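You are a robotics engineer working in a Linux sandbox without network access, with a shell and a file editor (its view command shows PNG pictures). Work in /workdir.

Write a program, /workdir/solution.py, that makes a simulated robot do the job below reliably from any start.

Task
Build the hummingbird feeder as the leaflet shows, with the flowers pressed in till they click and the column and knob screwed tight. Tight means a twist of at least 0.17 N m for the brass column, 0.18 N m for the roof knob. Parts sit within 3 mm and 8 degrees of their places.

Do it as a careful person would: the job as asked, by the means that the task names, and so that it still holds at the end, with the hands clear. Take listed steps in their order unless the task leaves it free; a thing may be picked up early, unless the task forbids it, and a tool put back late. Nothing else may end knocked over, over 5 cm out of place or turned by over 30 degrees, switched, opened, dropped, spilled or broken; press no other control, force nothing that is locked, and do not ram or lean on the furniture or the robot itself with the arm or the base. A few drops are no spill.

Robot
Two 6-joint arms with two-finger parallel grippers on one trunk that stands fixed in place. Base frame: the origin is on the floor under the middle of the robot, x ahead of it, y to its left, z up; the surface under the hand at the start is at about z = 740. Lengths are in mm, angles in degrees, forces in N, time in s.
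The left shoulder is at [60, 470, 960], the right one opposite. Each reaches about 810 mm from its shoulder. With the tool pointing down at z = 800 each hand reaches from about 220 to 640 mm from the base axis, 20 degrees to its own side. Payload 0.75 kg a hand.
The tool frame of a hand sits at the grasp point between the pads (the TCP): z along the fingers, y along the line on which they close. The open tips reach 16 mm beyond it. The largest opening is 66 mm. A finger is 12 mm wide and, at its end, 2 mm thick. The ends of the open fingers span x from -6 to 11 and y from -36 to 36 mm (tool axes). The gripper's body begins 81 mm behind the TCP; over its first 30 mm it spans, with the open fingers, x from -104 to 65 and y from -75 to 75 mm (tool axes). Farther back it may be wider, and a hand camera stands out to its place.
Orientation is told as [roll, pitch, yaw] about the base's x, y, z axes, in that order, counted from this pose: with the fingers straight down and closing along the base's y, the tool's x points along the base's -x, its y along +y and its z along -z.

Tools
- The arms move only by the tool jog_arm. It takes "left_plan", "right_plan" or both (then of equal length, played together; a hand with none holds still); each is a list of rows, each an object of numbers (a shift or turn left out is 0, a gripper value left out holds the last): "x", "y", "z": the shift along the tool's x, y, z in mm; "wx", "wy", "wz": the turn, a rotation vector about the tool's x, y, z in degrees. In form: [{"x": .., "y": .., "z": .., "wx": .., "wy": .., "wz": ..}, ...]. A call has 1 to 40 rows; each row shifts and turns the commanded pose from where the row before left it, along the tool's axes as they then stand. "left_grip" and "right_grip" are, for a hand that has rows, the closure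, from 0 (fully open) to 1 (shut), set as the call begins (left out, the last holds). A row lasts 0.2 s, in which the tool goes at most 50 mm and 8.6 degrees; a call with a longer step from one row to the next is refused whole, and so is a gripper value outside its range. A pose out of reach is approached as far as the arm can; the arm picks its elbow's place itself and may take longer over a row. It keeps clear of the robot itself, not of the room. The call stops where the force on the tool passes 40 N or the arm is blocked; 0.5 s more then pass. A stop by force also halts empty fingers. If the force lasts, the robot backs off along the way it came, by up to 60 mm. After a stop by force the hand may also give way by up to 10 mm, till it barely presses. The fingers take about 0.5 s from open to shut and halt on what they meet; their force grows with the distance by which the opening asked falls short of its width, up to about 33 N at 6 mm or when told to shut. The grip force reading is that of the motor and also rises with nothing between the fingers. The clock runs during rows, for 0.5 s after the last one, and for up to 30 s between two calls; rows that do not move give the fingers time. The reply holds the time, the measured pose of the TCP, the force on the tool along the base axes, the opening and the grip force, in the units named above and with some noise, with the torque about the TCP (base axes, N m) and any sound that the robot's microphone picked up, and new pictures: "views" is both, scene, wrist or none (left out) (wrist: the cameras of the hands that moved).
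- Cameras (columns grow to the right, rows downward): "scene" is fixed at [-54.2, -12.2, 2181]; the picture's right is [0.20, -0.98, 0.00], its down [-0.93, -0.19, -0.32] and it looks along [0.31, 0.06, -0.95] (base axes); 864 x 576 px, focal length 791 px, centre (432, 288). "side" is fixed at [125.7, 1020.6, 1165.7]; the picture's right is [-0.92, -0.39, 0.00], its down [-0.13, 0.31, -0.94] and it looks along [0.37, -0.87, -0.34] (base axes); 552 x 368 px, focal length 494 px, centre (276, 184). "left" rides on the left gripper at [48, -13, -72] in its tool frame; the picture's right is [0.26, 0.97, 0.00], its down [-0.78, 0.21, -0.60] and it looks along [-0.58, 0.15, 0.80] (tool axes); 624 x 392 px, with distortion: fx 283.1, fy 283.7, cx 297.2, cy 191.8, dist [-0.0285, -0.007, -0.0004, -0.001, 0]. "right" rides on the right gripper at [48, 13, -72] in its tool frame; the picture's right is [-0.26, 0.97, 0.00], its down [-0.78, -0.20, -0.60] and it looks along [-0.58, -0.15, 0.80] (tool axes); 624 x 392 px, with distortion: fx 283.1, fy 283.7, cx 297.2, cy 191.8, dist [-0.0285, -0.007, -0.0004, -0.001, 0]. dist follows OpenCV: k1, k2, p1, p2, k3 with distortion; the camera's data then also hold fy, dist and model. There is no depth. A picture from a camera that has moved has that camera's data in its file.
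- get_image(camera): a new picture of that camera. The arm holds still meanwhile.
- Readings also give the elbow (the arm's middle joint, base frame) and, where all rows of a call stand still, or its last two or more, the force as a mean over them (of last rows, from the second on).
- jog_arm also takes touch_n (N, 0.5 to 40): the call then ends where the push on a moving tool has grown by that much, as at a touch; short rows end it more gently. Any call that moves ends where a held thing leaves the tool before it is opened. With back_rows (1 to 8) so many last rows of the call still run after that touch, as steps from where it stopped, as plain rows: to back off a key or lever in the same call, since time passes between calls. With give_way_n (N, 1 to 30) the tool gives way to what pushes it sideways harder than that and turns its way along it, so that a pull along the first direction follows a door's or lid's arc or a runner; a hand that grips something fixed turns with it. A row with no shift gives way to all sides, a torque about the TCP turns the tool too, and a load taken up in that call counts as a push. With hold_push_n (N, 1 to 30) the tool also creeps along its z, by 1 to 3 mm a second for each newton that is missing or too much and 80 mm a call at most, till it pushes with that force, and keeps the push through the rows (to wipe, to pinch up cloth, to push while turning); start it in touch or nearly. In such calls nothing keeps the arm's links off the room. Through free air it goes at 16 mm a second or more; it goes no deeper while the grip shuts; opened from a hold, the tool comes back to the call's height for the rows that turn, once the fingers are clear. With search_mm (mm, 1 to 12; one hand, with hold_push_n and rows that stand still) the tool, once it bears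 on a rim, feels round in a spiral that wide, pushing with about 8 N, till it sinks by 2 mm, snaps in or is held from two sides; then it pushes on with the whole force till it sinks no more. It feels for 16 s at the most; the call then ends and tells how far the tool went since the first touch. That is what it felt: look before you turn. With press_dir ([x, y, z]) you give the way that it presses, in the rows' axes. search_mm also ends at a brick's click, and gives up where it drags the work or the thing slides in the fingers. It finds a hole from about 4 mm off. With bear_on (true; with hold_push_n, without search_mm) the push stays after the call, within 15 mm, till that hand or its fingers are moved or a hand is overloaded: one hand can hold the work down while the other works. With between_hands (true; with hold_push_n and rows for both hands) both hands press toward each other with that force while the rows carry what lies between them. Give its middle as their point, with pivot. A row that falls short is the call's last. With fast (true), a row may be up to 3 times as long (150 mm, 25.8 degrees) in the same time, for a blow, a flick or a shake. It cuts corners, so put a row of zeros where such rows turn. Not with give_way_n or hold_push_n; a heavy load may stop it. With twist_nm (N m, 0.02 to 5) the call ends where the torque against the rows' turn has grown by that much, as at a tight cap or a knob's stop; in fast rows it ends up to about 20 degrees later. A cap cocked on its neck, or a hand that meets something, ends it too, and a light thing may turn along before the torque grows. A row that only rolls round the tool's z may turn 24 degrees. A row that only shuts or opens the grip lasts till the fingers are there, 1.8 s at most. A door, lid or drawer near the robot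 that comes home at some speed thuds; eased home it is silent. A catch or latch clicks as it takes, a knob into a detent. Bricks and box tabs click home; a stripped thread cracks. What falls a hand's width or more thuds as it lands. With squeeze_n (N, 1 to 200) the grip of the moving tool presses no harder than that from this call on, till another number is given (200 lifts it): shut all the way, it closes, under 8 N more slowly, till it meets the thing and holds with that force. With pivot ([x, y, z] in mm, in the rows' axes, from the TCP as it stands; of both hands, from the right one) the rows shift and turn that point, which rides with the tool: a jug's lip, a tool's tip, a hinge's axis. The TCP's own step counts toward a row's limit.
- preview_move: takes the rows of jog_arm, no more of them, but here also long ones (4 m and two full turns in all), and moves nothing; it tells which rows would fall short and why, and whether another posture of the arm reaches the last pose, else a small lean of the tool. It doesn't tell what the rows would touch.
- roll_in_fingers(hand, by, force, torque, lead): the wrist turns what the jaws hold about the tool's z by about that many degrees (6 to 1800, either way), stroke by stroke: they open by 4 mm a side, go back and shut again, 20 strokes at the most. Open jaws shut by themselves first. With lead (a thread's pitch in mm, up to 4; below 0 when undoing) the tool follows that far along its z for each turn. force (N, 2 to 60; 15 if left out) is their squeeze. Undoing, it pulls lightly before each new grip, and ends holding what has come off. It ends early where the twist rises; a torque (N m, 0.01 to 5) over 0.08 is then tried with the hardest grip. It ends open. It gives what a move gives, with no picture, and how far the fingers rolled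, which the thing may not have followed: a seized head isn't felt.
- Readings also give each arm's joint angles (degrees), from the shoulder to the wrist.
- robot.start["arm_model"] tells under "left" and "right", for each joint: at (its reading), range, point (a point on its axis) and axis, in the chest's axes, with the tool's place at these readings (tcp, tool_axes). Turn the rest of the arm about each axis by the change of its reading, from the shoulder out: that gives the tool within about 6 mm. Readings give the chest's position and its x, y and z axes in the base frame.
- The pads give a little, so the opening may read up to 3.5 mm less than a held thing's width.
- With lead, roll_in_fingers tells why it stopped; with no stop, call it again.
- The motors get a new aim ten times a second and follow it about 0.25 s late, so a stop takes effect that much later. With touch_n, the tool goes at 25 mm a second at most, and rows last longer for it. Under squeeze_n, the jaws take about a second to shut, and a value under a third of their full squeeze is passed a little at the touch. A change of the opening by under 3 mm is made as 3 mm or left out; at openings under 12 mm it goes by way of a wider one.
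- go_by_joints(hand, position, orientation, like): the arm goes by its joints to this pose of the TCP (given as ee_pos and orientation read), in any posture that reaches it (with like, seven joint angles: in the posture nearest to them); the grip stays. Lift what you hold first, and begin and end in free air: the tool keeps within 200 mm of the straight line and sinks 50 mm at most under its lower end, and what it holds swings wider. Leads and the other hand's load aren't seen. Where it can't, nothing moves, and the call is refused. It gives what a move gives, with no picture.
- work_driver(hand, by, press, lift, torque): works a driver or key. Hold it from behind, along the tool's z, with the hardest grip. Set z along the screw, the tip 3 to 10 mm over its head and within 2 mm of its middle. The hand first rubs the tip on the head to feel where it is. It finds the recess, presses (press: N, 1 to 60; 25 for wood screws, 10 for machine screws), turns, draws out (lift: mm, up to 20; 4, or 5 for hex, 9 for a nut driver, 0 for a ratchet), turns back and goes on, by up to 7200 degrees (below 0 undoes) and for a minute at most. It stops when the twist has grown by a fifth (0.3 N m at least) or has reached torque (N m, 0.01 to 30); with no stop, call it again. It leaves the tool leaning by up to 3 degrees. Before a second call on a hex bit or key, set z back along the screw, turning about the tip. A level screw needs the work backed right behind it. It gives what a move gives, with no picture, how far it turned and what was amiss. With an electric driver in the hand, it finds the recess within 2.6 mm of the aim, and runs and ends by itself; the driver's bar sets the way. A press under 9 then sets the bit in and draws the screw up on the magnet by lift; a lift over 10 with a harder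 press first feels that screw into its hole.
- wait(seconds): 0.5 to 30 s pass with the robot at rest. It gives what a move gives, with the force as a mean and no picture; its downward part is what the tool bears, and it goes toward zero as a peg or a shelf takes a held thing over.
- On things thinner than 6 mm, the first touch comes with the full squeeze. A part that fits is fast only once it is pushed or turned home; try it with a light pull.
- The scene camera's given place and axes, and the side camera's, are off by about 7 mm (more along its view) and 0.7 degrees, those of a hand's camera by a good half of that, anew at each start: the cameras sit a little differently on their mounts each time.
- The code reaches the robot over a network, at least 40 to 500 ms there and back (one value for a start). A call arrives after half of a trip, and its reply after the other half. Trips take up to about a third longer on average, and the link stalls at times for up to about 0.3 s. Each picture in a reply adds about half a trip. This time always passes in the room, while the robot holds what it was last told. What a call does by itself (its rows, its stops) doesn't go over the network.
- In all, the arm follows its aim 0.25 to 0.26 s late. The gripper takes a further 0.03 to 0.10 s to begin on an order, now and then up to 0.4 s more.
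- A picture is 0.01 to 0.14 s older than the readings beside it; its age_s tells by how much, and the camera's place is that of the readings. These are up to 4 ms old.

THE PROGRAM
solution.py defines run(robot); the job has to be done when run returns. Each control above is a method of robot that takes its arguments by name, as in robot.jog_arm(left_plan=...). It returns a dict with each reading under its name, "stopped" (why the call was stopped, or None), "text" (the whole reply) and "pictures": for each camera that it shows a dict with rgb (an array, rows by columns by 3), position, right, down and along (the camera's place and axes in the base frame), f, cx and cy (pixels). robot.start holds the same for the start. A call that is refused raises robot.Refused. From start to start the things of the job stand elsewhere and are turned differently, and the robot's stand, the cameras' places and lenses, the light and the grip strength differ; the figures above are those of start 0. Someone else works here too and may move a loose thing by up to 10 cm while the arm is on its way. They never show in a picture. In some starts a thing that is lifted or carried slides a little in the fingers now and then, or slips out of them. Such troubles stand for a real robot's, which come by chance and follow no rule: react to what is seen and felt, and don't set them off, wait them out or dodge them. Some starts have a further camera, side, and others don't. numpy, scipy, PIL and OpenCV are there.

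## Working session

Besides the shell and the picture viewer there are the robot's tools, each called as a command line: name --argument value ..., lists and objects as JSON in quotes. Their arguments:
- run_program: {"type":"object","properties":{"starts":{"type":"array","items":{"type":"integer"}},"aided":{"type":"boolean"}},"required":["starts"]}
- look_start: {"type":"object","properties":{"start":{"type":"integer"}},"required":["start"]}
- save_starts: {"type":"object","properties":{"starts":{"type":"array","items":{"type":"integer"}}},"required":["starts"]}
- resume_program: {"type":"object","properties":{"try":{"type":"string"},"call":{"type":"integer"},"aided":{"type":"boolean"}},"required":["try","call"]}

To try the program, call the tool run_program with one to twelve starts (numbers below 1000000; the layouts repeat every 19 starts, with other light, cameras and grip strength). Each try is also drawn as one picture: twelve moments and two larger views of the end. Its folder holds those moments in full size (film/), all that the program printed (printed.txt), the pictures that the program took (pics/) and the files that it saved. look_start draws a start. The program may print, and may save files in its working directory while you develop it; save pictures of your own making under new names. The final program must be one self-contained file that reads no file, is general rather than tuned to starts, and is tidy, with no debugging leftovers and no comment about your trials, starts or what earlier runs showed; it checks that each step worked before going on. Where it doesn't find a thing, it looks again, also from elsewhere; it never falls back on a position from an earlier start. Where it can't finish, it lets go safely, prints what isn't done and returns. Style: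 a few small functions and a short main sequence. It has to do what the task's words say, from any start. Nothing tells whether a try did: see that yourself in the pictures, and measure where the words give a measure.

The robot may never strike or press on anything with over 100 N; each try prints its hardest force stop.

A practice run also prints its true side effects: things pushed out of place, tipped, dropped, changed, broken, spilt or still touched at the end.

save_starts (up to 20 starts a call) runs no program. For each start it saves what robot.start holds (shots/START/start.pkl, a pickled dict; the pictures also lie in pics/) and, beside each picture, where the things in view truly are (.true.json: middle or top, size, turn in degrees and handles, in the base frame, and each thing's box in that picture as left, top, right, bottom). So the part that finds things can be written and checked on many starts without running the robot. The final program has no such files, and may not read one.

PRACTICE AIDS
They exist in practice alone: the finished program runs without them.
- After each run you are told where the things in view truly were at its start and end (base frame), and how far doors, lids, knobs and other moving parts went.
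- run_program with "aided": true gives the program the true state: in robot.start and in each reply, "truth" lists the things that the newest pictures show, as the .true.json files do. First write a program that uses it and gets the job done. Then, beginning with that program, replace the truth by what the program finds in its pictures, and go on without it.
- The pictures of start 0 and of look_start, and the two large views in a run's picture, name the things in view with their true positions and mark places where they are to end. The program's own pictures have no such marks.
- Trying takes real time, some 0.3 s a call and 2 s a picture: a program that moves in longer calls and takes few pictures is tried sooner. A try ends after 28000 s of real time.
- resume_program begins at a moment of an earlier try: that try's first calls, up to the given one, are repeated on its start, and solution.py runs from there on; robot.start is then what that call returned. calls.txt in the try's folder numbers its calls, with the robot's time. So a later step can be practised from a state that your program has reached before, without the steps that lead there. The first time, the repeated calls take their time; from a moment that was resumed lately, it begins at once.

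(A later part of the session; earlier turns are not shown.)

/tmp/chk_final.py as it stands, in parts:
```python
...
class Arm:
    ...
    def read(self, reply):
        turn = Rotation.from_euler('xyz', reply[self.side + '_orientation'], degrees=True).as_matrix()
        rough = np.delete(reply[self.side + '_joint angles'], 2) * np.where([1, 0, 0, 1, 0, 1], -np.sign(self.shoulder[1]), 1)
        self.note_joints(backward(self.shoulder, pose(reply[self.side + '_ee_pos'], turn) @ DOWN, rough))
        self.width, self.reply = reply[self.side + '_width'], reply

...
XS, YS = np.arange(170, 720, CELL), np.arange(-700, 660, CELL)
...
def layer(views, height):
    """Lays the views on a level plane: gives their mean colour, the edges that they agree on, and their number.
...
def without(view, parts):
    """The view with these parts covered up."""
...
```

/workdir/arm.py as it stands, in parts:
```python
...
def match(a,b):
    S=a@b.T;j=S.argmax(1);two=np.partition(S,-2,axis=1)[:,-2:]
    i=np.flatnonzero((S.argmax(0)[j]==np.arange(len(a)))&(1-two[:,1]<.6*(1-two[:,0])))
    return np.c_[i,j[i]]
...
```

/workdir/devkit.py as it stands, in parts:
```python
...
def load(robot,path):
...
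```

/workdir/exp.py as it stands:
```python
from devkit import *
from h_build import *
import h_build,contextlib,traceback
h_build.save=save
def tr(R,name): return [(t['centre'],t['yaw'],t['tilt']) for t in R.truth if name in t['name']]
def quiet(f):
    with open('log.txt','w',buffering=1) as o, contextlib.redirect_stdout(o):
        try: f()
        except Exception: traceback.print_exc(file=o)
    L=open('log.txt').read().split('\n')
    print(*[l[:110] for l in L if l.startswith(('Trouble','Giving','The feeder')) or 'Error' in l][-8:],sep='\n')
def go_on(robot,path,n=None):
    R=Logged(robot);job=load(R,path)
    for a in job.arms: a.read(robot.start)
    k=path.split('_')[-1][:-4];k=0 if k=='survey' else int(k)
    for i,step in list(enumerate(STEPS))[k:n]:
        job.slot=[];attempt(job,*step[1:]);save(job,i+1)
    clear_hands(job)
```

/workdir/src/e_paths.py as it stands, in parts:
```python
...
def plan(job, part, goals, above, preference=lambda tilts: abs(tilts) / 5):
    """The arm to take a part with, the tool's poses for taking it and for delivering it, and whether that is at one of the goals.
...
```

View /workdir/v/m.png

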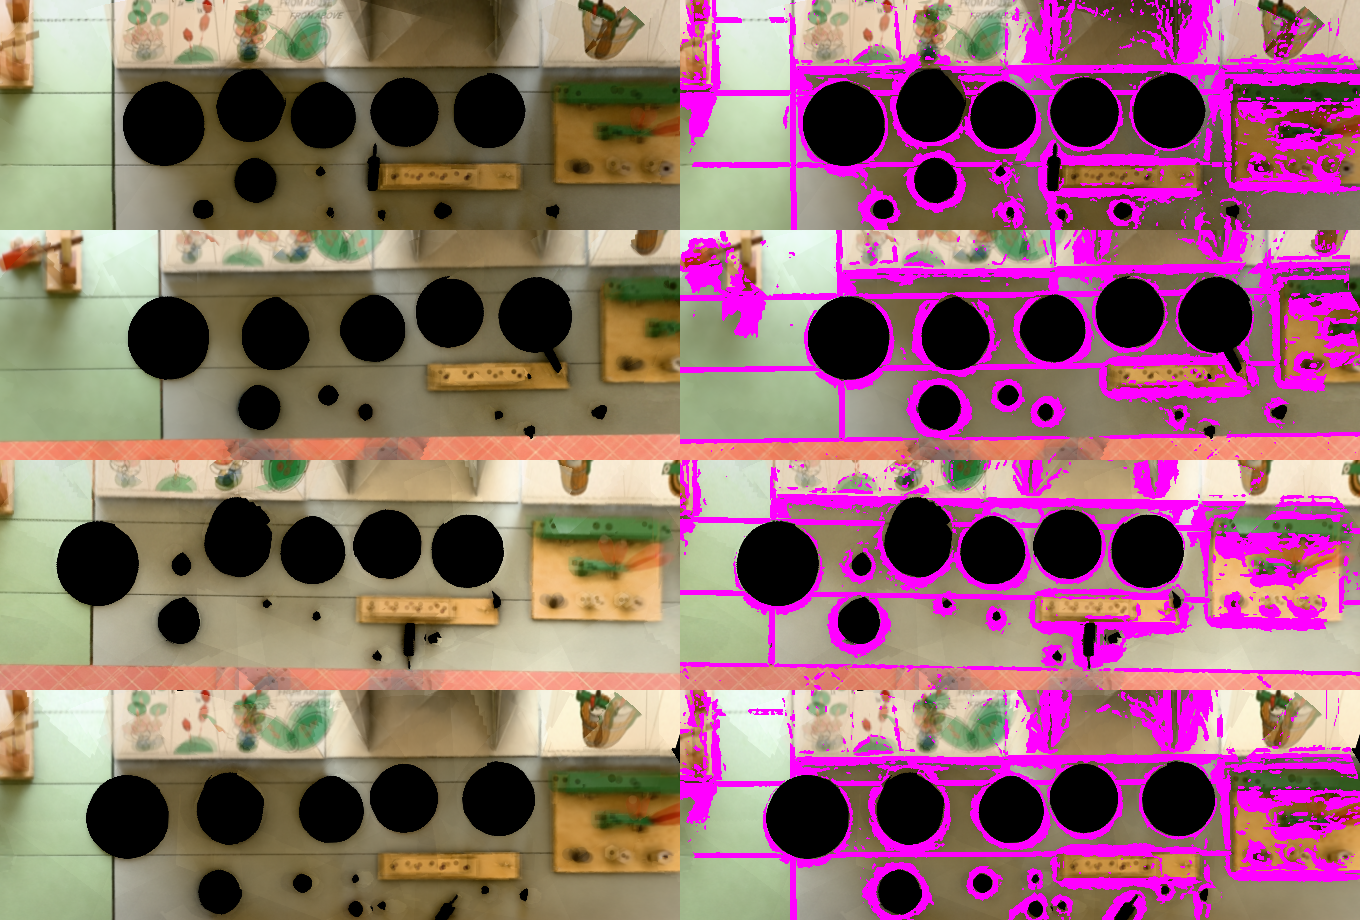

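```bash
cd /workdir; cat > t78.py <<'E'
from exp import *
import devkit,sys,glob,re
def seams(views,parts):
    colour,edges,count=layer([without(v,parts) for v in views],0)
    light=colour.sum(2)
    i,j=np.nonzero((cv2.morphologyEx(light,cv2.MORPH_BLACKHAT,np.ones((7,7)))>.1*light)&(count>1.5))
    return np.c_[XS[i],YS[j]]
if __name__=='__main__':
  for d in sorted(glob.glob('runs/04[7-9]_*')+glob.glob('runs/05[0235]_*')):
    L=open(d+'/log.txt').read().split('\n');ev=[];plan=None
    for i,l in enumerate(L):
        m=re.match(r'  plan (.*?) (left|right) tilt (\S+) (\S+) \[(.*?)\]',l)
        if m: plan=m[1],np.array(m[5].split(),float),i
        if l.startswith('Trouble'): plan=None
        if l.startswith('  set down') and plan and plan[0]=='flower' and plan[1][2]<742:
            later=[np.array(m[1].split(),float) for k in L[i:] for m in [re.match(r'  as expected\? 0\.[0-3]\d* \[(.*)\]',k)] if m]
            ev.append((plan[1][:2],any(norm(p[:2]-plan[1][:2])<25 for p in later),l.split()[2:6]))
    if ev:
        try: job=devkit.load(None,d+'/state_survey.pkl');t=cKDTree(seams(job.views,job.loose+job.built))
        except Exception as e: print(d,e);continue
        for p,f,l in ev: print(d[5:],p,'seam %.0f'%t.query(p)[0],'FELL' if f else '',*l)
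E
python t78.py
```

```text
047_start21 [434. 250.] seam 2  [ 0.97 -0.16 1.05
047_start25 [369. 240.] seam 17  [ 0.04 0.1 -0.96
047_start25 [ 299. -170.] seam 35 FELL [ 0.5 -0.22 0.37
047_start34 [ 476. -290.] seam 28  [ 2.12 1.46 -1.29
047_start34 [ 356. -450.] seam 37  [ 0.94 0.3 -0.49
047_start34 [ 346. -400.] seam 36  [ 2.69 0.66 -0.7
047_start38 [377. 410.] seam 64  [ 0.93 -0.38 -0.89
047_start38 [447. 230.] seam 1  [ 0.09 0.13 -0.92
047_start40 [433. 250.] seam 3  [ 2.82 -2.43 0.16
047_start42 [462. 310.] seam 20  [ 2.51 0.34 -0.67
047_start43 [ 446. -290.] seam 39  [ 1.11 -0.12 -0.11
047_start44 [368. 240.] seam 16 FELL [-0.08 -1.02 -1. -0.29
047_start44 [298. 200.] seam 34  [ 1.19 -0.46 -1.66
048_start46 [418. 320.] seam 16  [ 0.15 -0.47 4.46
048_start49 [ 304. -210.] seam 31  [ 1.38 0.65 -2.05
048_start51 [420. 310.] seam 26  [ 1.45 0.19 -1.03
048_start52 [508. 450.] seam 20  [ 2.08 -0.26 0.57
048_start53 [ 475. -290.] seam 27 FELL [ 0.6 -1.43 5.03
048_start53 [ 355. -450.] seam 34  [ 1.44 0.26 -0.52
048_start53 [ 345. -400.] seam 35  [ 0.39 0.2 0.1
049_start57 [449. 230.] seam 1  [ 0.88 -1.05 0.08
049_start57 [359. 230.] seam 37  [ 0.96 -0.56 -0.43
049_start58 [415. 220.] seam 17  [-0.38 0.55 -0.78 0.07
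049_start58 [445. 450.] seam 16  [ 1.24 0.54 -1.54
049_start59 [432. 250.] seam 2  [ 2.88 -0.85 -0.55
050_start61 [463. 310.] seam 21  [-0.07 0.58 -0.98 -0.02
050_start62 [ 443. -290.] seam 39  [ 0.74 0.74 0.49
050_start63 [369. 240.] seam 17  [ 0.28 -0.22 -1.51
050_start63 [369. 450.] seam 12  [ 1.44 -0.49 -0.06
050_start64 [400. 280.] seam 6  [ 0.72 -0.73 -0.44
050_start64 [390. 230.] seam 2  [ 0.47 -0.83 -1.21
050_start65 [418. 320.] seam 18  [ 2.66 -0.13 -1.34
052_start76 [377. 410.] seam 65  [ 0.6 -0.83 1.38
052_start76 [447. 230.] seam 1  [ 0.43 0.12 0.87
052_start77 [415. 220.] seam 17  [ 1.43 -1.26 0.06
052_start77 [445. 450.] seam 14  [ 0.71 0.01 -0.53
052_start78 [433. 250.] seam 3  [ 0.78 -1.21 3.03
052_start80 [452. 310.] seam 14  [ 0.45 -0.78 -0.66
052_start81 [ 445. -290.] seam 39  [ 1.21 -0.24 -0.93
052_start82 [ 299. -160.] seam 35  [ 0.45 0.2 0.07
053_start101 [371. 440.] seam 4 FELL [ 1.14 -1.44 4.62
053_start101 [301. 200.] seam 54  [ 1.3 -1.07 -2.8
053_start83 [400. 280.] seam 6  [ 0.15 0.06 -0.82
053_start83 [390. 220.] seam 2  [ 1.42 -0.26 -1.16
053_start89 [417. 320.] seam 21  [ 0.48 0.64 -0.74
053_start90 [511. 450.] seam 18  [ 0. -0.4 -0.19
053_start96 [414. 220.] seam 16  [ 1.62 -0.56 -0.44
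053_start96 [444. 450.] seam 18  [ 0.59 -0.9 -0.21
053_start99 [462. 310.] seam 20  [ 0.11 -0.21 -0.45
055_start201 [ 314. -210.] seam 20  [-0.42 -0.27 -2.24 0.01
055_start205 [ 476. -290.] seam 27  [ 2.07 1.87 -0.22
055_start205 [ 356. -450.] seam 36  [ 1.07 -0.46 -0.72
055_start205 [ 346. -400.] seam 36  [ 1.3 -0.22 -0.51
055_start304 [377. 410.] seam 62  [ 3.12 -0.11 0.47
055_start304 [447. 230.] seam 1  [ 0.59 -0.96 0.05
055_start306 [435. 250.] seam 1  [ 1.49 -0.89 -0.71
055_start309 [ 445. -290.] seam 39  [ 1.7 0.76 -1.39
```

```bash
cd /workdir && cmp solution.py final_056.py && wc -l solution.py && ls | head -100
```

```text
1897 solution.py
__pycache__
arm.py
build.py
core.py
dev.py
dev2.py
dev3.py
devkit.py
dump.py
ed.py
exp.py
final.py
final_051.py
final_054.py
final_056.py
fn.sh
geo.py
gfit.py
lg.sh
lib0.py
mont.py
old
pics
pk.py
plot.py
pv.py
runs
shots
solution.py
src
start0
sw.py
t1.py
t10.py
t11.py
t12.py
t13.py
t14.py
t15.py
t16.py
t17.py
t18.py
t19.py
t2.py
t20.py
t21.py
t22.py
t23.py
t24.py
t25.py
t26.py
t27.py
t28.py
t29.py
t3.py
t30.py
t31.py
t32.py
t33.py
t34.py
t35.py
t36.py
t37.py
t38.py
t39.py
t39b.py
t4.py
t40.py
t41.py
t42.py
t43.py
t44.py
t45.py
t46.py
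t47.py
t48.py
t49.py
t5.py
t50.py
t51.py
t52.py
t53.py
t54.py
t55.py
t56.py
t57.py
t58.py
t59.py
t6.py
t60.py
t61.py
t62.py
t63.py
t64.py
t65.py
t66.py
t67.py
t68.py
t69.py
```

run_program --starts '[216,217,218,219,220,221,222,223]' --aided false

```text
start 216: the program ran to its end; ended at 1469 s after 901 calls; force stops 0; side effects: none; picture: runs/057_start216/film.png
truly, at the start (base frame, mm): feeder foot middle [445.0, 58.0, 824.0], turned -97.0 degrees; ant moat middle [323.0, 246.0, 757.0], turned 138.0 degrees; bamboo spacer middle [294.0, 4.0, 757.0], turned 87.0 degrees; perch ring middle [481.0, 375.0, 750.0], turned -93.0 degrees; nectar basin middle [481.0, 212.0, 754.0], turned -88.0 degrees; feeder cover middle [474.0, -97.0, 750.0], turned -84.0 degrees; feeder roof middle [488.0, -267.0, 757.0], turned -90.0 degrees; feeder flower middle [412.0, -373.0, 753.0], turned -111.0 degrees; feeder flower middle [341.0, 130.0, 753.0], turned -51.0 degrees; feeder flower middle [293.0, -332.0, 753.0], turned 60.0 degrees; feeder flower middle [331.0, 57.0, 753.0], turned -155.0 degrees; brass column middle [312.0, -232.0, 752.0], turned 163.0 degrees; roof knob middle [492.0, -375.0, 755.0], turned 178.0 degrees; shaft cap middle [385.0, -441.0, 758.0], turned -90.0 degrees; steel thumb nut middle [385.0, -511.0, 757.0], turned -90.0 degrees; crab trap leaflet middle [681.0, -157.0, 873.0], turned 90.0 degrees
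truly, at the end (base frame, mm): feeder foot middle [392.0, 81.0, 824.0], turned -140.0 degrees; ant moat middle [392.0, 81.0, 775.0], turned 129.0 degrees; bamboo spacer middle [393.0, 81.0, 809.0], turned 1.0 degrees; perch ring middle [392.0, 81.0, 836.0], turned -145.0 degrees; nectar basin middle [393.0, 81.0, 860.0], turned -53.0 degrees; feeder cover middle [393.0, 81.0, 884.0], turned -142.0 degrees; feeder roof middle [392.0, 81.0, 949.0], turned 18.0 degrees; feeder flower middle [359.0, 54.0, 880.0], turned 10.0 degrees; feeder flower middle [426.0, 107.0, 880.0], turned 95.0 degrees; feeder flower middle [366.0, 115.0, 880.0], turned -113.0 degrees; feeder flower middle [419.0, 47.0, 880.0], turned -36.0 degrees; brass column middle [392.0, 81.0, 936.0], turned -102.0 degrees; roof knob middle [392.0, 81.0, 981.0], turned 47.0 degrees; shaft cap middle [385.0, -441.0, 758.0], turned -90.0 degrees; steel thumb nut middle [385.0, -511.0, 757.0], turned -90.0 degrees; little crank middle [450.0, -529.0, 781.0], turned -90.0 degrees
The column is tightened to 0.38 N m, as the wrist reads it.
The knob is tightened to 0.36 N m, as the wrist reads it.
The feeder is built.

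start 217: the program ran to its end; ended at 1893 s after 913 calls; force stops 0; side effects: none; picture: runs/057_start217/film.png
truly, at the start (base frame, mm): feeder foot middle [511.0, 51.0, 824.0], turned -100.0 degrees; ant moat middle [349.0, 163.0, 757.0], turned -89.0 degrees; bamboo spacer middle [381.0, 247.0, 757.0], turned -44.0 degrees; perch ring middle [426.0, 459.0, 750.0], turned 10.0 degrees; nectar basin middle [500.0, 211.0, 754.0], turned -85.0 degrees; feeder cover middle [537.0, -105.0, 750.0], turned -95.0 degrees; feeder roof middle [544.0, -275.0, 757.0], turned -89.0 degrees; feeder flower middle [362.0, -111.0, 753.0], turned -173.0 degrees; feeder flower middle [346.0, -415.0, 753.0], turned -80.0 degrees; feeder flower middle [336.0, -246.0, 753.0], turned -26.0 degrees; feeder flower middle [360.0, 61.0, 753.0], turned -103.0 degrees; brass column middle [350.0, -313.0, 751.0], turned -156.0 degrees; roof knob middle [440.0, -277.0, 763.0], turned -178.0 degrees; shaft cap middle [435.0, -441.0, 758.0], turned -90.0 degrees; steel thumb nut middle [435.0, -511.0, 757.0], turned -90.0 degrees; little crank middle [500.0, -529.0, 781.0], turned -90.0 degrees
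truly, at the end (base frame, mm): feeder foot middle [378.0, 61.0, 824.0], turned 101.0 degrees; ant moat middle [379.0, 61.0, 775.0], turned 105.0 degrees; bamboo spacer middle [377.0, 61.0, 809.0], turned -30.0 degrees; perch ring middle [378.0, 61.0, 836.0], turned -82.0 degrees; nectar basin middle [378.0, 61.0, 860.0], turned -174.0 degrees; feeder cover middle [378.0, 61.0, 884.0], turned -86.0 degrees; feeder roof middle [378.0, 61.0, 949.0], turned -9.0 degrees; feeder flower middle [421.0, 64.0, 880.0], turned 64.0 degrees; feeder flower middle [381.0, 18.0, 880.0], turned 140.0 degrees; feeder flower middle [335.0, 58.0, 880.0], turned -131.0 degrees; feeder flower middle [375.0, 104.0, 880.0], turned -56.0 degrees; brass column middle [378.0, 61.0, 936.0], turned 62.0 degrees; roof knob middle [378.0, 61.0, 981.0], turned 75.0 degrees; shaft cap middle [435.0, -441.0, 758.0], turned -90.0 degrees; steel thumb nut middle [435.0, -511.0, 757.0], turned -90.0 degrees; little crank middle [500.0, -529.0, 781.0], turned -90.0 degrees
Trouble: the feeder is not where it was
The column is tightened to 0.41 N m, as the wrist reads it.
The knob is tightened to 0.37 N m, as the wrist reads it.
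The feeder is built.

start 218: the program ran to its end; ended at 1879 s after 917 calls; force stops 1, the hardest at 41 N; side effects: none; picture: runs/057_start218/film.png
truly, at the start (base frame, mm): feeder foot middle [469.0, -82.0, 824.0], turned -93.0 degrees; ant moat middle [304.0, 55.0, 757.0], turned 13.0 degrees; bamboo spacer middle [290.0, -222.0, 757.0], turned -133.0 degrees; perch ring middle [486.0, 227.0, 750.0], turned -91.0 degrees; nectar basin middle [482.0, 69.0, 754.0], turned -87.0 degrees; feeder cover middle [481.0, -240.0, 750.0], turned -1.0 degrees; feeder roof middle [485.0, -416.0, 757.0], turned -95.0 degrees; feeder flower middle [294.0, -127.0, 753.0], turned -47.0 degrees; feeder flower middle [288.0, -335.0, 753.0], turned 20.0 degrees; feeder flower middle [289.0, -401.0, 753.0], turned 166.0 degrees; feeder flower middle [356.0, -104.0, 753.0], turned -172.0 degrees; brass column middle [332.0, -508.0, 751.0], turned -2.0 degrees; roof knob middle [325.0, -52.0, 755.0], turned -179.0 degrees; shaft cap middle [385.0, -591.0, 758.0], turned -90.0 degrees; hummingbird feeder leaflet middle [679.0, 117.0, 873.0], turned -90.0 degrees; crab trap leaflet middle [681.0, -307.0, 873.0], turned 90.0 degrees
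truly, at the end (base frame, mm): feeder foot middle [413.0, 103.0, 824.0], turned -143.0 degrees; ant moat middle [413.0, 104.0, 775.0], turned 36.0 degrees; bamboo spacer middle [413.0, 102.0, 809.0], turned 158.0 degrees; perch ring middle [414.0, 103.0, 836.0], turned -144.0 degrees; nectar basin middle [413.0, 103.0, 860.0], turned -146.0 degrees; feeder cover middle [413.0, 103.0, 884.0], turned 120.0 degrees; feeder roof middle [413.0, 103.0, 949.0], turned 32.0 degrees; feeder flower middle [376.0, 81.0, 880.0], turned -56.0 degrees; feeder flower middle [435.0, 66.0, 880.0], turned -89.0 degrees; feeder flower middle [450.0, 125.0, 880.0], turned 74.0 degrees; feeder flower middle [392.0, 140.0, 880.0], turned 164.0 degrees; brass column middle [413.0, 103.0, 936.0], turned 84.0 degrees; roof knob middle [413.0, 103.0, 981.0], turned 135.0 degrees; shaft cap middle [385.0, -591.0, 758.0], turned -90.0 degrees; steel thumb nut middle [385.0, -661.0, 757.0], turned -90.0 degrees; steering oar middle [570.0, 566.0, 782.0], turned -90.0 degrees
Trouble: the ant moat is not where it was
Trouble: the left hand was stopped: stopped in row 2 (left hand): the force on the tool passed its limit at 41 N (the readings are from after the stop); the commanded pose is now the measured one
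The column is tightened to 0.40 N m, as the wrist reads it.
The knob is tightened to 0.39 N m, as the wrist reads it.
The feeder is built.

start 219: the program ran to its end; ended at 1637 s after 879 calls; force stops 0; side effects: none; picture: runs/057_start219/film.png
truly, at the start (base frame, mm): feeder foot middle [382.0, 4.0, 824.0], turned -169.0 degrees; ant moat middle [377.0, 153.0, 757.0], turned 57.0 degrees; bamboo spacer middle [366.0, 248.0, 757.0], turned -138.0 degrees; perch ring middle [501.0, 331.0, 750.0], turned -90.0 degrees; nectar basin middle [542.0, 103.0, 754.0], turned -77.0 degrees; feeder cover middle [525.0, -156.0, 750.0], turned -86.0 degrees; feeder roof middle [549.0, -314.0, 757.0], turned -91.0 degrees; feeder flower middle [388.0, -342.0, 753.0], turned -167.0 degrees; feeder flower middle [559.0, -42.0, 753.0], turned -85.0 degrees; feeder flower middle [340.0, -306.0, 753.0], turned 6.0 degrees; feeder flower middle [343.0, -221.0, 753.0], turned -94.0 degrees; brass column middle [404.0, -403.0, 751.0], turned 161.0 degrees; roof knob middle [359.0, -142.0, 755.0], turned 77.0 degrees; shaft cap middle [435.0, -491.0, 758.0], turned -90.0 degrees; hummingbird feeder leaflet middle [729.0, 217.0, 873.0], turned -90.0 degrees; crab trap leaflet middle [731.0, -207.0, 873.0], turned 90.0 degrees
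truly, at the end (base frame, mm): feeder foot middle [382.0, 81.0, 824.0], turned -146.0 degrees; ant moat middle [382.0, 81.0, 775.0], turned 34.0 degrees; bamboo spacer middle [382.0, 81.0, 809.0], turned -122.0 degrees; perch ring middle [381.0, 81.0, 836.0], turned -149.0 degrees; nectar basin middle [382.0, 81.0, 860.0], turned -60.0 degrees; feeder cover middle [382.0, 81.0, 884.0], turned -150.0 degrees; feeder roof middle [382.0, 81.0, 949.0], turned -4.0 degrees; feeder flower middle [345.0, 59.0, 880.0], turned -62.0 degrees; feeder flower middle [403.0, 43.0, 880.0], turned -57.0 degrees; feeder flower middle [361.0, 118.0, 880.0], turned 87.0 degrees; feeder flower middle [419.0, 102.0, 880.0], turned -1.0 degrees; brass column middle [382.0, 81.0, 936.0], turned -123.0 degrees; roof knob middle [382.0, 81.0, 981.0], turned 16.0 degrees; shaft cap middle [435.0, -491.0, 758.0], turned -90.0 degrees; steel thumb nut middle [435.0, -561.0, 757.0], turned -90.0 degrees; little crank middle [500.0, -579.0, 781.0], turned -90.0 degrees
The column is tightened to 0.40 N m, as the wrist reads it.
The knob is tightened to 0.37 N m, as the wrist reads it.
The feeder is built.

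start 220: the program ran to its end; ended at 1572 s after 839 calls; force stops 0; side effects: none; picture: runs/057_start220/film.png
truly, at the start (base frame, mm): feeder foot middle [478.0, -79.0, 824.0], turned -68.0 degrees; ant moat middle [330.0, 67.0, 757.0], turned -163.0 degrees; bamboo spacer middle [296.0, -264.0, 757.0], turned 80.0 degrees; perch ring middle [422.0, 325.0, 750.0], turned -36.0 degrees; nectar basin middle [474.0, 122.0, 754.0], turned 171.0 degrees; feeder cover middle [480.0, -240.0, 750.0], turned -89.0 degrees; feeder roof middle [496.0, -405.0, 757.0], turned -88.0 degrees; feeder flower middle [389.0, -472.0, 761.0], turned 139.0 degrees; feeder flower middle [345.0, -104.0, 753.0], turned 13.0 degrees; feeder flower middle [306.0, -162.0, 753.0], turned 38.0 degrees; feeder flower middle [303.0, -486.0, 753.0], turned 27.0 degrees; brass column middle [415.0, -518.0, 751.0], turned 73.0 degrees; roof knob middle [313.0, -322.0, 755.0], turned -179.0 degrees; hummingbird feeder leaflet middle [679.0, 117.0, 873.0], turned -90.0 degrees; crab trap leaflet middle [681.0, -307.0, 873.0], turned 90.0 degrees; shaft cap middle [385.0, -591.0, 758.0], turned -90.0 degrees
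truly, at the end (base frame, mm): feeder foot middle [388.0, -69.0, 824.0], turned 35.0 degrees; ant moat middle [387.0, -70.0, 775.0], turned -56.0 degrees; bamboo spacer middle [387.0, -69.0, 809.0], turned -66.0 degrees; perch ring middle [388.0, -69.0, 836.0], turned -148.0 degrees; nectar basin middle [387.0, -69.0, 860.0], turned -149.0 degrees; feeder cover middle [387.0, -69.0, 884.0], turned -58.0 degrees; feeder roof middle [388.0, -69.0, 949.0], turned -121.0 degrees; feeder flower middle [351.0, -92.0, 880.0], turned 167.0 degrees; feeder flower middle [424.0, -47.0, 880.0], turned -74.0 degrees; feeder flower middle [364.0, -33.0, 880.0], turned 89.0 degrees; feeder flower middle [410.0, -106.0, 880.0], turned 109.0 degrees; brass column middle [388.0, -69.0, 936.0], turned 59.0 degrees; roof knob middle [388.0, -69.0, 981.0], turned 59.0 degrees; shaft cap middle [385.0, -591.0, 758.0], turned -90.0 degrees; steering oar middle [570.0, 566.0, 782.0], turned -90.0 degrees; steel thumb nut middle [385.0, -661.0, 757.0], turned -90.0 degrees
Trouble: the column does not sit at its place
The column is tightened to 0.39 N m, as the wrist reads it.
The knob is tightened to 0.37 N m, as the wrist reads it.
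The feeder is built.

start 221: the program ran to its end; ended at 1512 s after 879 calls; force stops 0; side effects: none; picture: runs/057_start221/film.png
truly, at the start (base frame, mm): feeder foot middle [508.0, 54.0, 824.0], turned -107.0 degrees; ant moat middle [354.0, 95.0, 757.0], turned 73.0 degrees; bamboo spacer middle [376.0, 310.0, 757.0], turned 172.0 degrees; perch ring middle [528.0, 377.0, 750.0], turned -90.0 degrees; nectar basin middle [530.0, 215.0, 754.0], turned -86.0 degrees; feeder cover middle [529.0, -110.0, 750.0], turned 176.0 degrees; feeder roof middle [540.0, -277.0, 757.0], turned -102.0 degrees; feeder flower middle [388.0, -80.0, 753.0], turned 110.0 degrees; feeder flower middle [347.0, -269.0, 753.0], turned -124.0 degrees; feeder flower middle [336.0, -195.0, 753.0], turned 16.0 degrees; feeder flower middle [354.0, -379.0, 753.0], turned 64.0 degrees; brass column middle [347.0, -9.0, 751.0], turned 16.0 degrees; roof knob middle [369.0, -139.0, 755.0], turned -136.0 degrees; shaft cap middle [435.0, -441.0, 758.0], turned -90.0 degrees
truly, at the end (base frame, mm): feeder foot middle [378.0, 133.0, 824.0], turned -54.0 degrees; ant moat middle [378.0, 133.0, 775.0], turned -55.0 degrees; bamboo spacer middle [378.0, 134.0, 809.0], turned 131.0 degrees; perch ring middle [378.0, 132.0, 836.0], turned -148.0 degrees; nectar basin middle [378.0, 133.0, 860.0], turned -148.0 degrees; feeder cover middle [378.0, 133.0, 884.0], turned 125.0 degrees; feeder roof middle [378.0, 133.0, 949.0], turned -2.0 degrees; feeder flower middle [403.0, 97.0, 880.0], turned 111.0 degrees; feeder flower middle [354.0, 168.0, 880.0], turned -12.0 degrees; feeder flower middle [413.0, 157.0, 880.0], turned -44.0 degrees; feeder flower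 middle [343.0, 108.0, 880.0], turned -170.0 degrees; brass column middle [378.0, 133.0, 936.0], turned -1.0 degrees; roof knob middle [378.0, 133.0, 981.0], turned 140.0 degrees; shaft cap middle [435.0, -441.0, 758.0], turned -90.0 degrees; steel thumb nut middle [435.0, -511.0, 757.0], turned -90.0 degrees; little crank middle [500.0, -529.0, 781.0], turned -90.0 degrees
The column is tightened to 0.39 N m, as the wrist reads it.
The knob is tightened to 0.37 N m, as the wrist reads it.
The feeder is built.

start 222: the program ran to its end; ended at 1716 s after 881 calls; force stops 0; side effects: none; picture: runs/057_start222/film.png
truly, at the start (base frame, mm): feeder foot middle [445.0, 67.0, 824.0], turned -92.0 degrees; ant moat middle [354.0, 249.0, 757.0], turned -116.0 degrees; bamboo spacer middle [308.0, 32.0, 757.0], turned -57.0 degrees; perch ring middle [452.0, 437.0, 750.0], turned 105.0 degrees; nectar basin middle [485.0, 218.0, 754.0], turned -91.0 degrees; feeder cover middle [484.0, -91.0, 750.0], turned -94.0 degrees; feeder roof middle [486.0, -274.0, 757.0], turned 91.0 degrees; feeder flower middle [374.0, -29.0, 753.0], turned 94.0 degrees; feeder flower middle [293.0, 121.0, 753.0], turned -70.0 degrees; feeder flower middle [278.0, -217.0, 753.0], turned -176.0 degrees; feeder flower middle [280.0, -134.0, 753.0], turned 53.0 degrees; brass column middle [328.0, -99.0, 751.0], turned -91.0 degrees; roof knob middle [316.0, -414.0, 755.0], turned -74.0 degrees; shaft cap middle [385.0, -441.0, 758.0], turned -90.0 degrees; crab trap leaflet middle [681.0, -157.0, 873.0], turned 90.0 degrees; steel thumb nut middle [385.0, -511.0, 757.0], turned -90.0 degrees
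truly, at the end (base frame, mm): feeder foot middle [393.0, 101.0, 824.0], turned -141.0 degrees; ant moat middle [393.0, 101.0, 775.0], turned 38.0 degrees; bamboo spacer middle [392.0, 100.0, 809.0], turned -107.0 degrees; perch ring middle [393.0, 100.0, 836.0], turned 35.0 degrees; nectar basin middle [393.0, 101.0, 860.0], turned -55.0 degrees; feeder cover middle [393.0, 100.0, 884.0], turned -144.0 degrees; feeder roof middle [393.0, 101.0, 949.0], turned -149.0 degrees; feeder flower middle [418.0, 66.0, 880.0], turned -10.0 degrees; feeder flower middle [428.0, 126.0, 880.0], turned 92.0 degrees; feeder flower middle [358.0, 75.0, 880.0], turned 96.0 degrees; feeder flower middle [368.0, 135.0, 880.0], turned 84.0 degrees; brass column middle [393.0, 101.0, 936.0], turned -118.0 degrees; roof knob middle [393.0, 101.0, 981.0], turned 121.0 degrees; shaft cap middle [385.0, -441.0, 758.0], turned -90.0 degrees; steel thumb nut middle [385.0, -511.0, 757.0], turned -90.0 degrees; little crank middle [450.0, -529.0, 781.0], turned -90.0 degrees
Trouble: the cover is not in the fingers
The column is tightened to 0.36 N m, as the wrist reads it.
The knob is tightened to 0.40 N m, as the wrist reads it.
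The feeder is built.

start 223: the program ran to its end; ended at 1729 s after 868 calls; force stops 0; side effects: none; picture: runs/057_start223/film.png
truly, at the start (base frame, mm): feeder foot middle [463.0, 15.0, 824.0], turned -84.0 degrees; ant moat middle [301.0, 249.0, 757.0], turned -141.0 degrees; bamboo spacer middle [302.0, 86.0, 757.0], turned 85.0 degrees; perch ring middle [462.0, 322.0, 750.0], turned -97.0 degrees; nectar basin middle [500.0, 159.0, 754.0], turned -90.0 degrees; feeder cover middle [495.0, -159.0, 750.0], turned -100.0 degrees; feeder roof middle [488.0, -317.0, 757.0], turned -90.0 degrees; feeder flower middle [388.0, 133.0, 753.0], turned 148.0 degrees; feeder flower middle [308.0, -2.0, 753.0], turned -108.0 degrees; feeder flower middle [357.0, -40.0, 753.0], turned 173.0 degrees; feeder flower middle [301.0, -74.0, 753.0], turned -50.0 degrees; brass column middle [383.0, -437.0, 757.0], turned 90.0 degrees; roof knob middle [296.0, -382.0, 755.0], turned -106.0 degrees; shaft cap middle [385.0, -491.0, 758.0], turned -90.0 degrees; steel thumb nut middle [385.0, -561.0, 757.0], turned -90.0 degrees; crab trap leaflet middle [681.0, -207.0, 873.0], turned 90.0 degrees
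truly, at the end (base frame, mm): feeder foot middle [418.0, 96.0, 824.0], turned -55.0 degrees; ant moat middle [419.0, 96.0, 775.0], turned 34.0 degrees; bamboo spacer middle [417.0, 95.0, 809.0], turned 26.0 degrees; perch ring middle [419.0, 97.0, 836.0], turned -149.0 degrees; nectar basin middle [419.0, 96.0, 860.0], turned -60.0 degrees; feeder cover middle [418.0, 96.0, 884.0], turned -150.0 degrees; feeder roof middle [418.0, 96.0, 949.0], turned -161.0 degrees; feeder flower middle [440.0, 59.0, 880.0], turned 148.0 degrees; feeder flower middle [456.0, 118.0, 880.0], turned 30.0 degrees; feeder flower middle [397.0, 133.0, 880.0], turned 63.0 degrees; feeder flower middle [381.0, 75.0, 880.0], turned -100.0 degrees; brass column middle [418.0, 96.0, 936.0], turned 177.0 degrees; roof knob middle [418.0, 96.0, 981.0], turned -137.0 degrees; shaft cap middle [385.0, -491.0, 758.0], turned -90.0 degrees; steel thumb nut middle [385.0, -561.0, 757.0], turned -90.0 degrees; little crank middle [450.0, -579.0, 781.0], turned -90.0 degrees
Trouble: the left hand was stopped: stopped in row 4 (left hand): the held thing left the tool; the commanded pose is now the measured one
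The column is tightened to 0.37 N m, as the wrist reads it.
The knob is tightened to 0.40 N m, as the wrist reads it.
The feeder is built.
```

```bash
cd /workdir; ls runs/057_start218; grep -n -i "force on the tool passed\|stopped" runs/057_start218/calls.txt | head -20
```

```text
calls.txt
film
film.png
pics
printed.txt
solution.py
```

View /workdir/runs/057_start218/film.png

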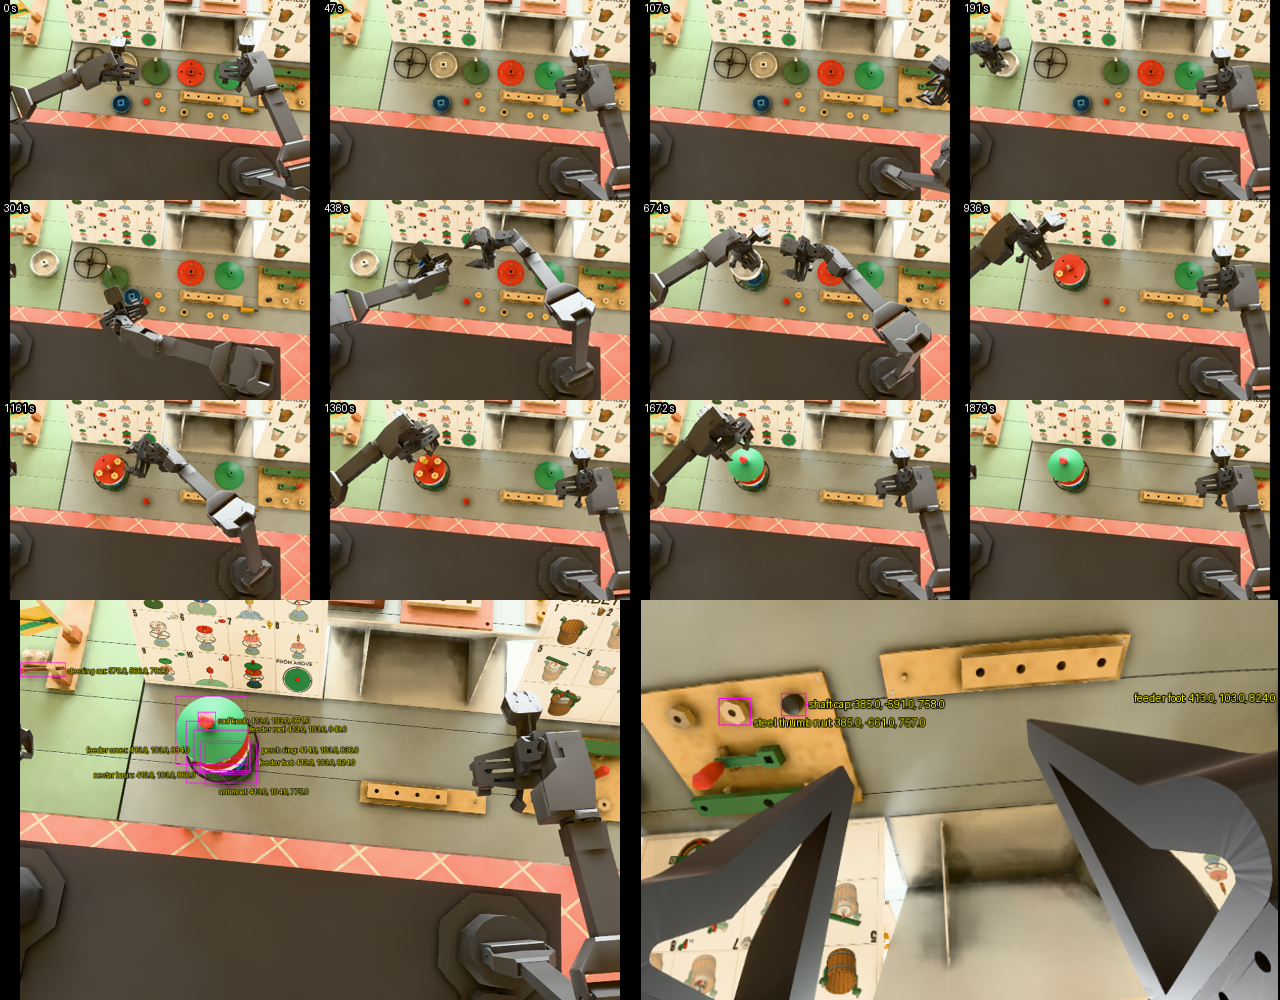

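```bash
cd /workdir && head -5 runs/057_start218/calls.txt | cut -c1-300; grep -n -i "limit\|41 N\|stop" runs/057_start218/calls.txt | cut -c1-250 | head -20; cat runs/057_start218/printed.txt; ls runs/057_start218/pics | wc -l; cat t75.py
```

```text
1 1.9 s jog_arm
2 6.6 s jog_arm
3 7.0 s get_image
4 10.9 s jog_arm
5 11.3 s get_image
Trouble: the ant moat is not where it was
Trouble: the left hand was stopped: stopped in row 2 (left hand): the force on the tool passed its limit at 41 N (the readings are from after the stop); the commanded pose is now the measured one
The column is tightened to 0.40 N m, as the wrist reads it.
The knob is tightened to 0.39 N m, as the wrist reads it.
The feeder is built.
278
import glob,sys,cv2,numpy as np,os
run=sys.argv[1]
fs=sorted((f for f in glob.glob(f'runs/{run}/pics/*.png') if not os.path.basename(f).startswith('000')),key=lambda f:int(os.path.basename(f).split('_')[0]))
sel=[fs[int(k)] for k in sys.argv[2:]]
ims=[]
for f in sel:
    im=cv2.imread(f);cv2.putText(im,os.path.basename(f),(5,15),0,.5,(255,0,255));ims.append(im)
while len(ims)%3: ims.append(0*ims[0])
cv2.imwrite('v/m.png',np.vstack([np.hstack(ims[i:i+3]) for i in range(0,len(ims),3)]));print(len(fs))
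```

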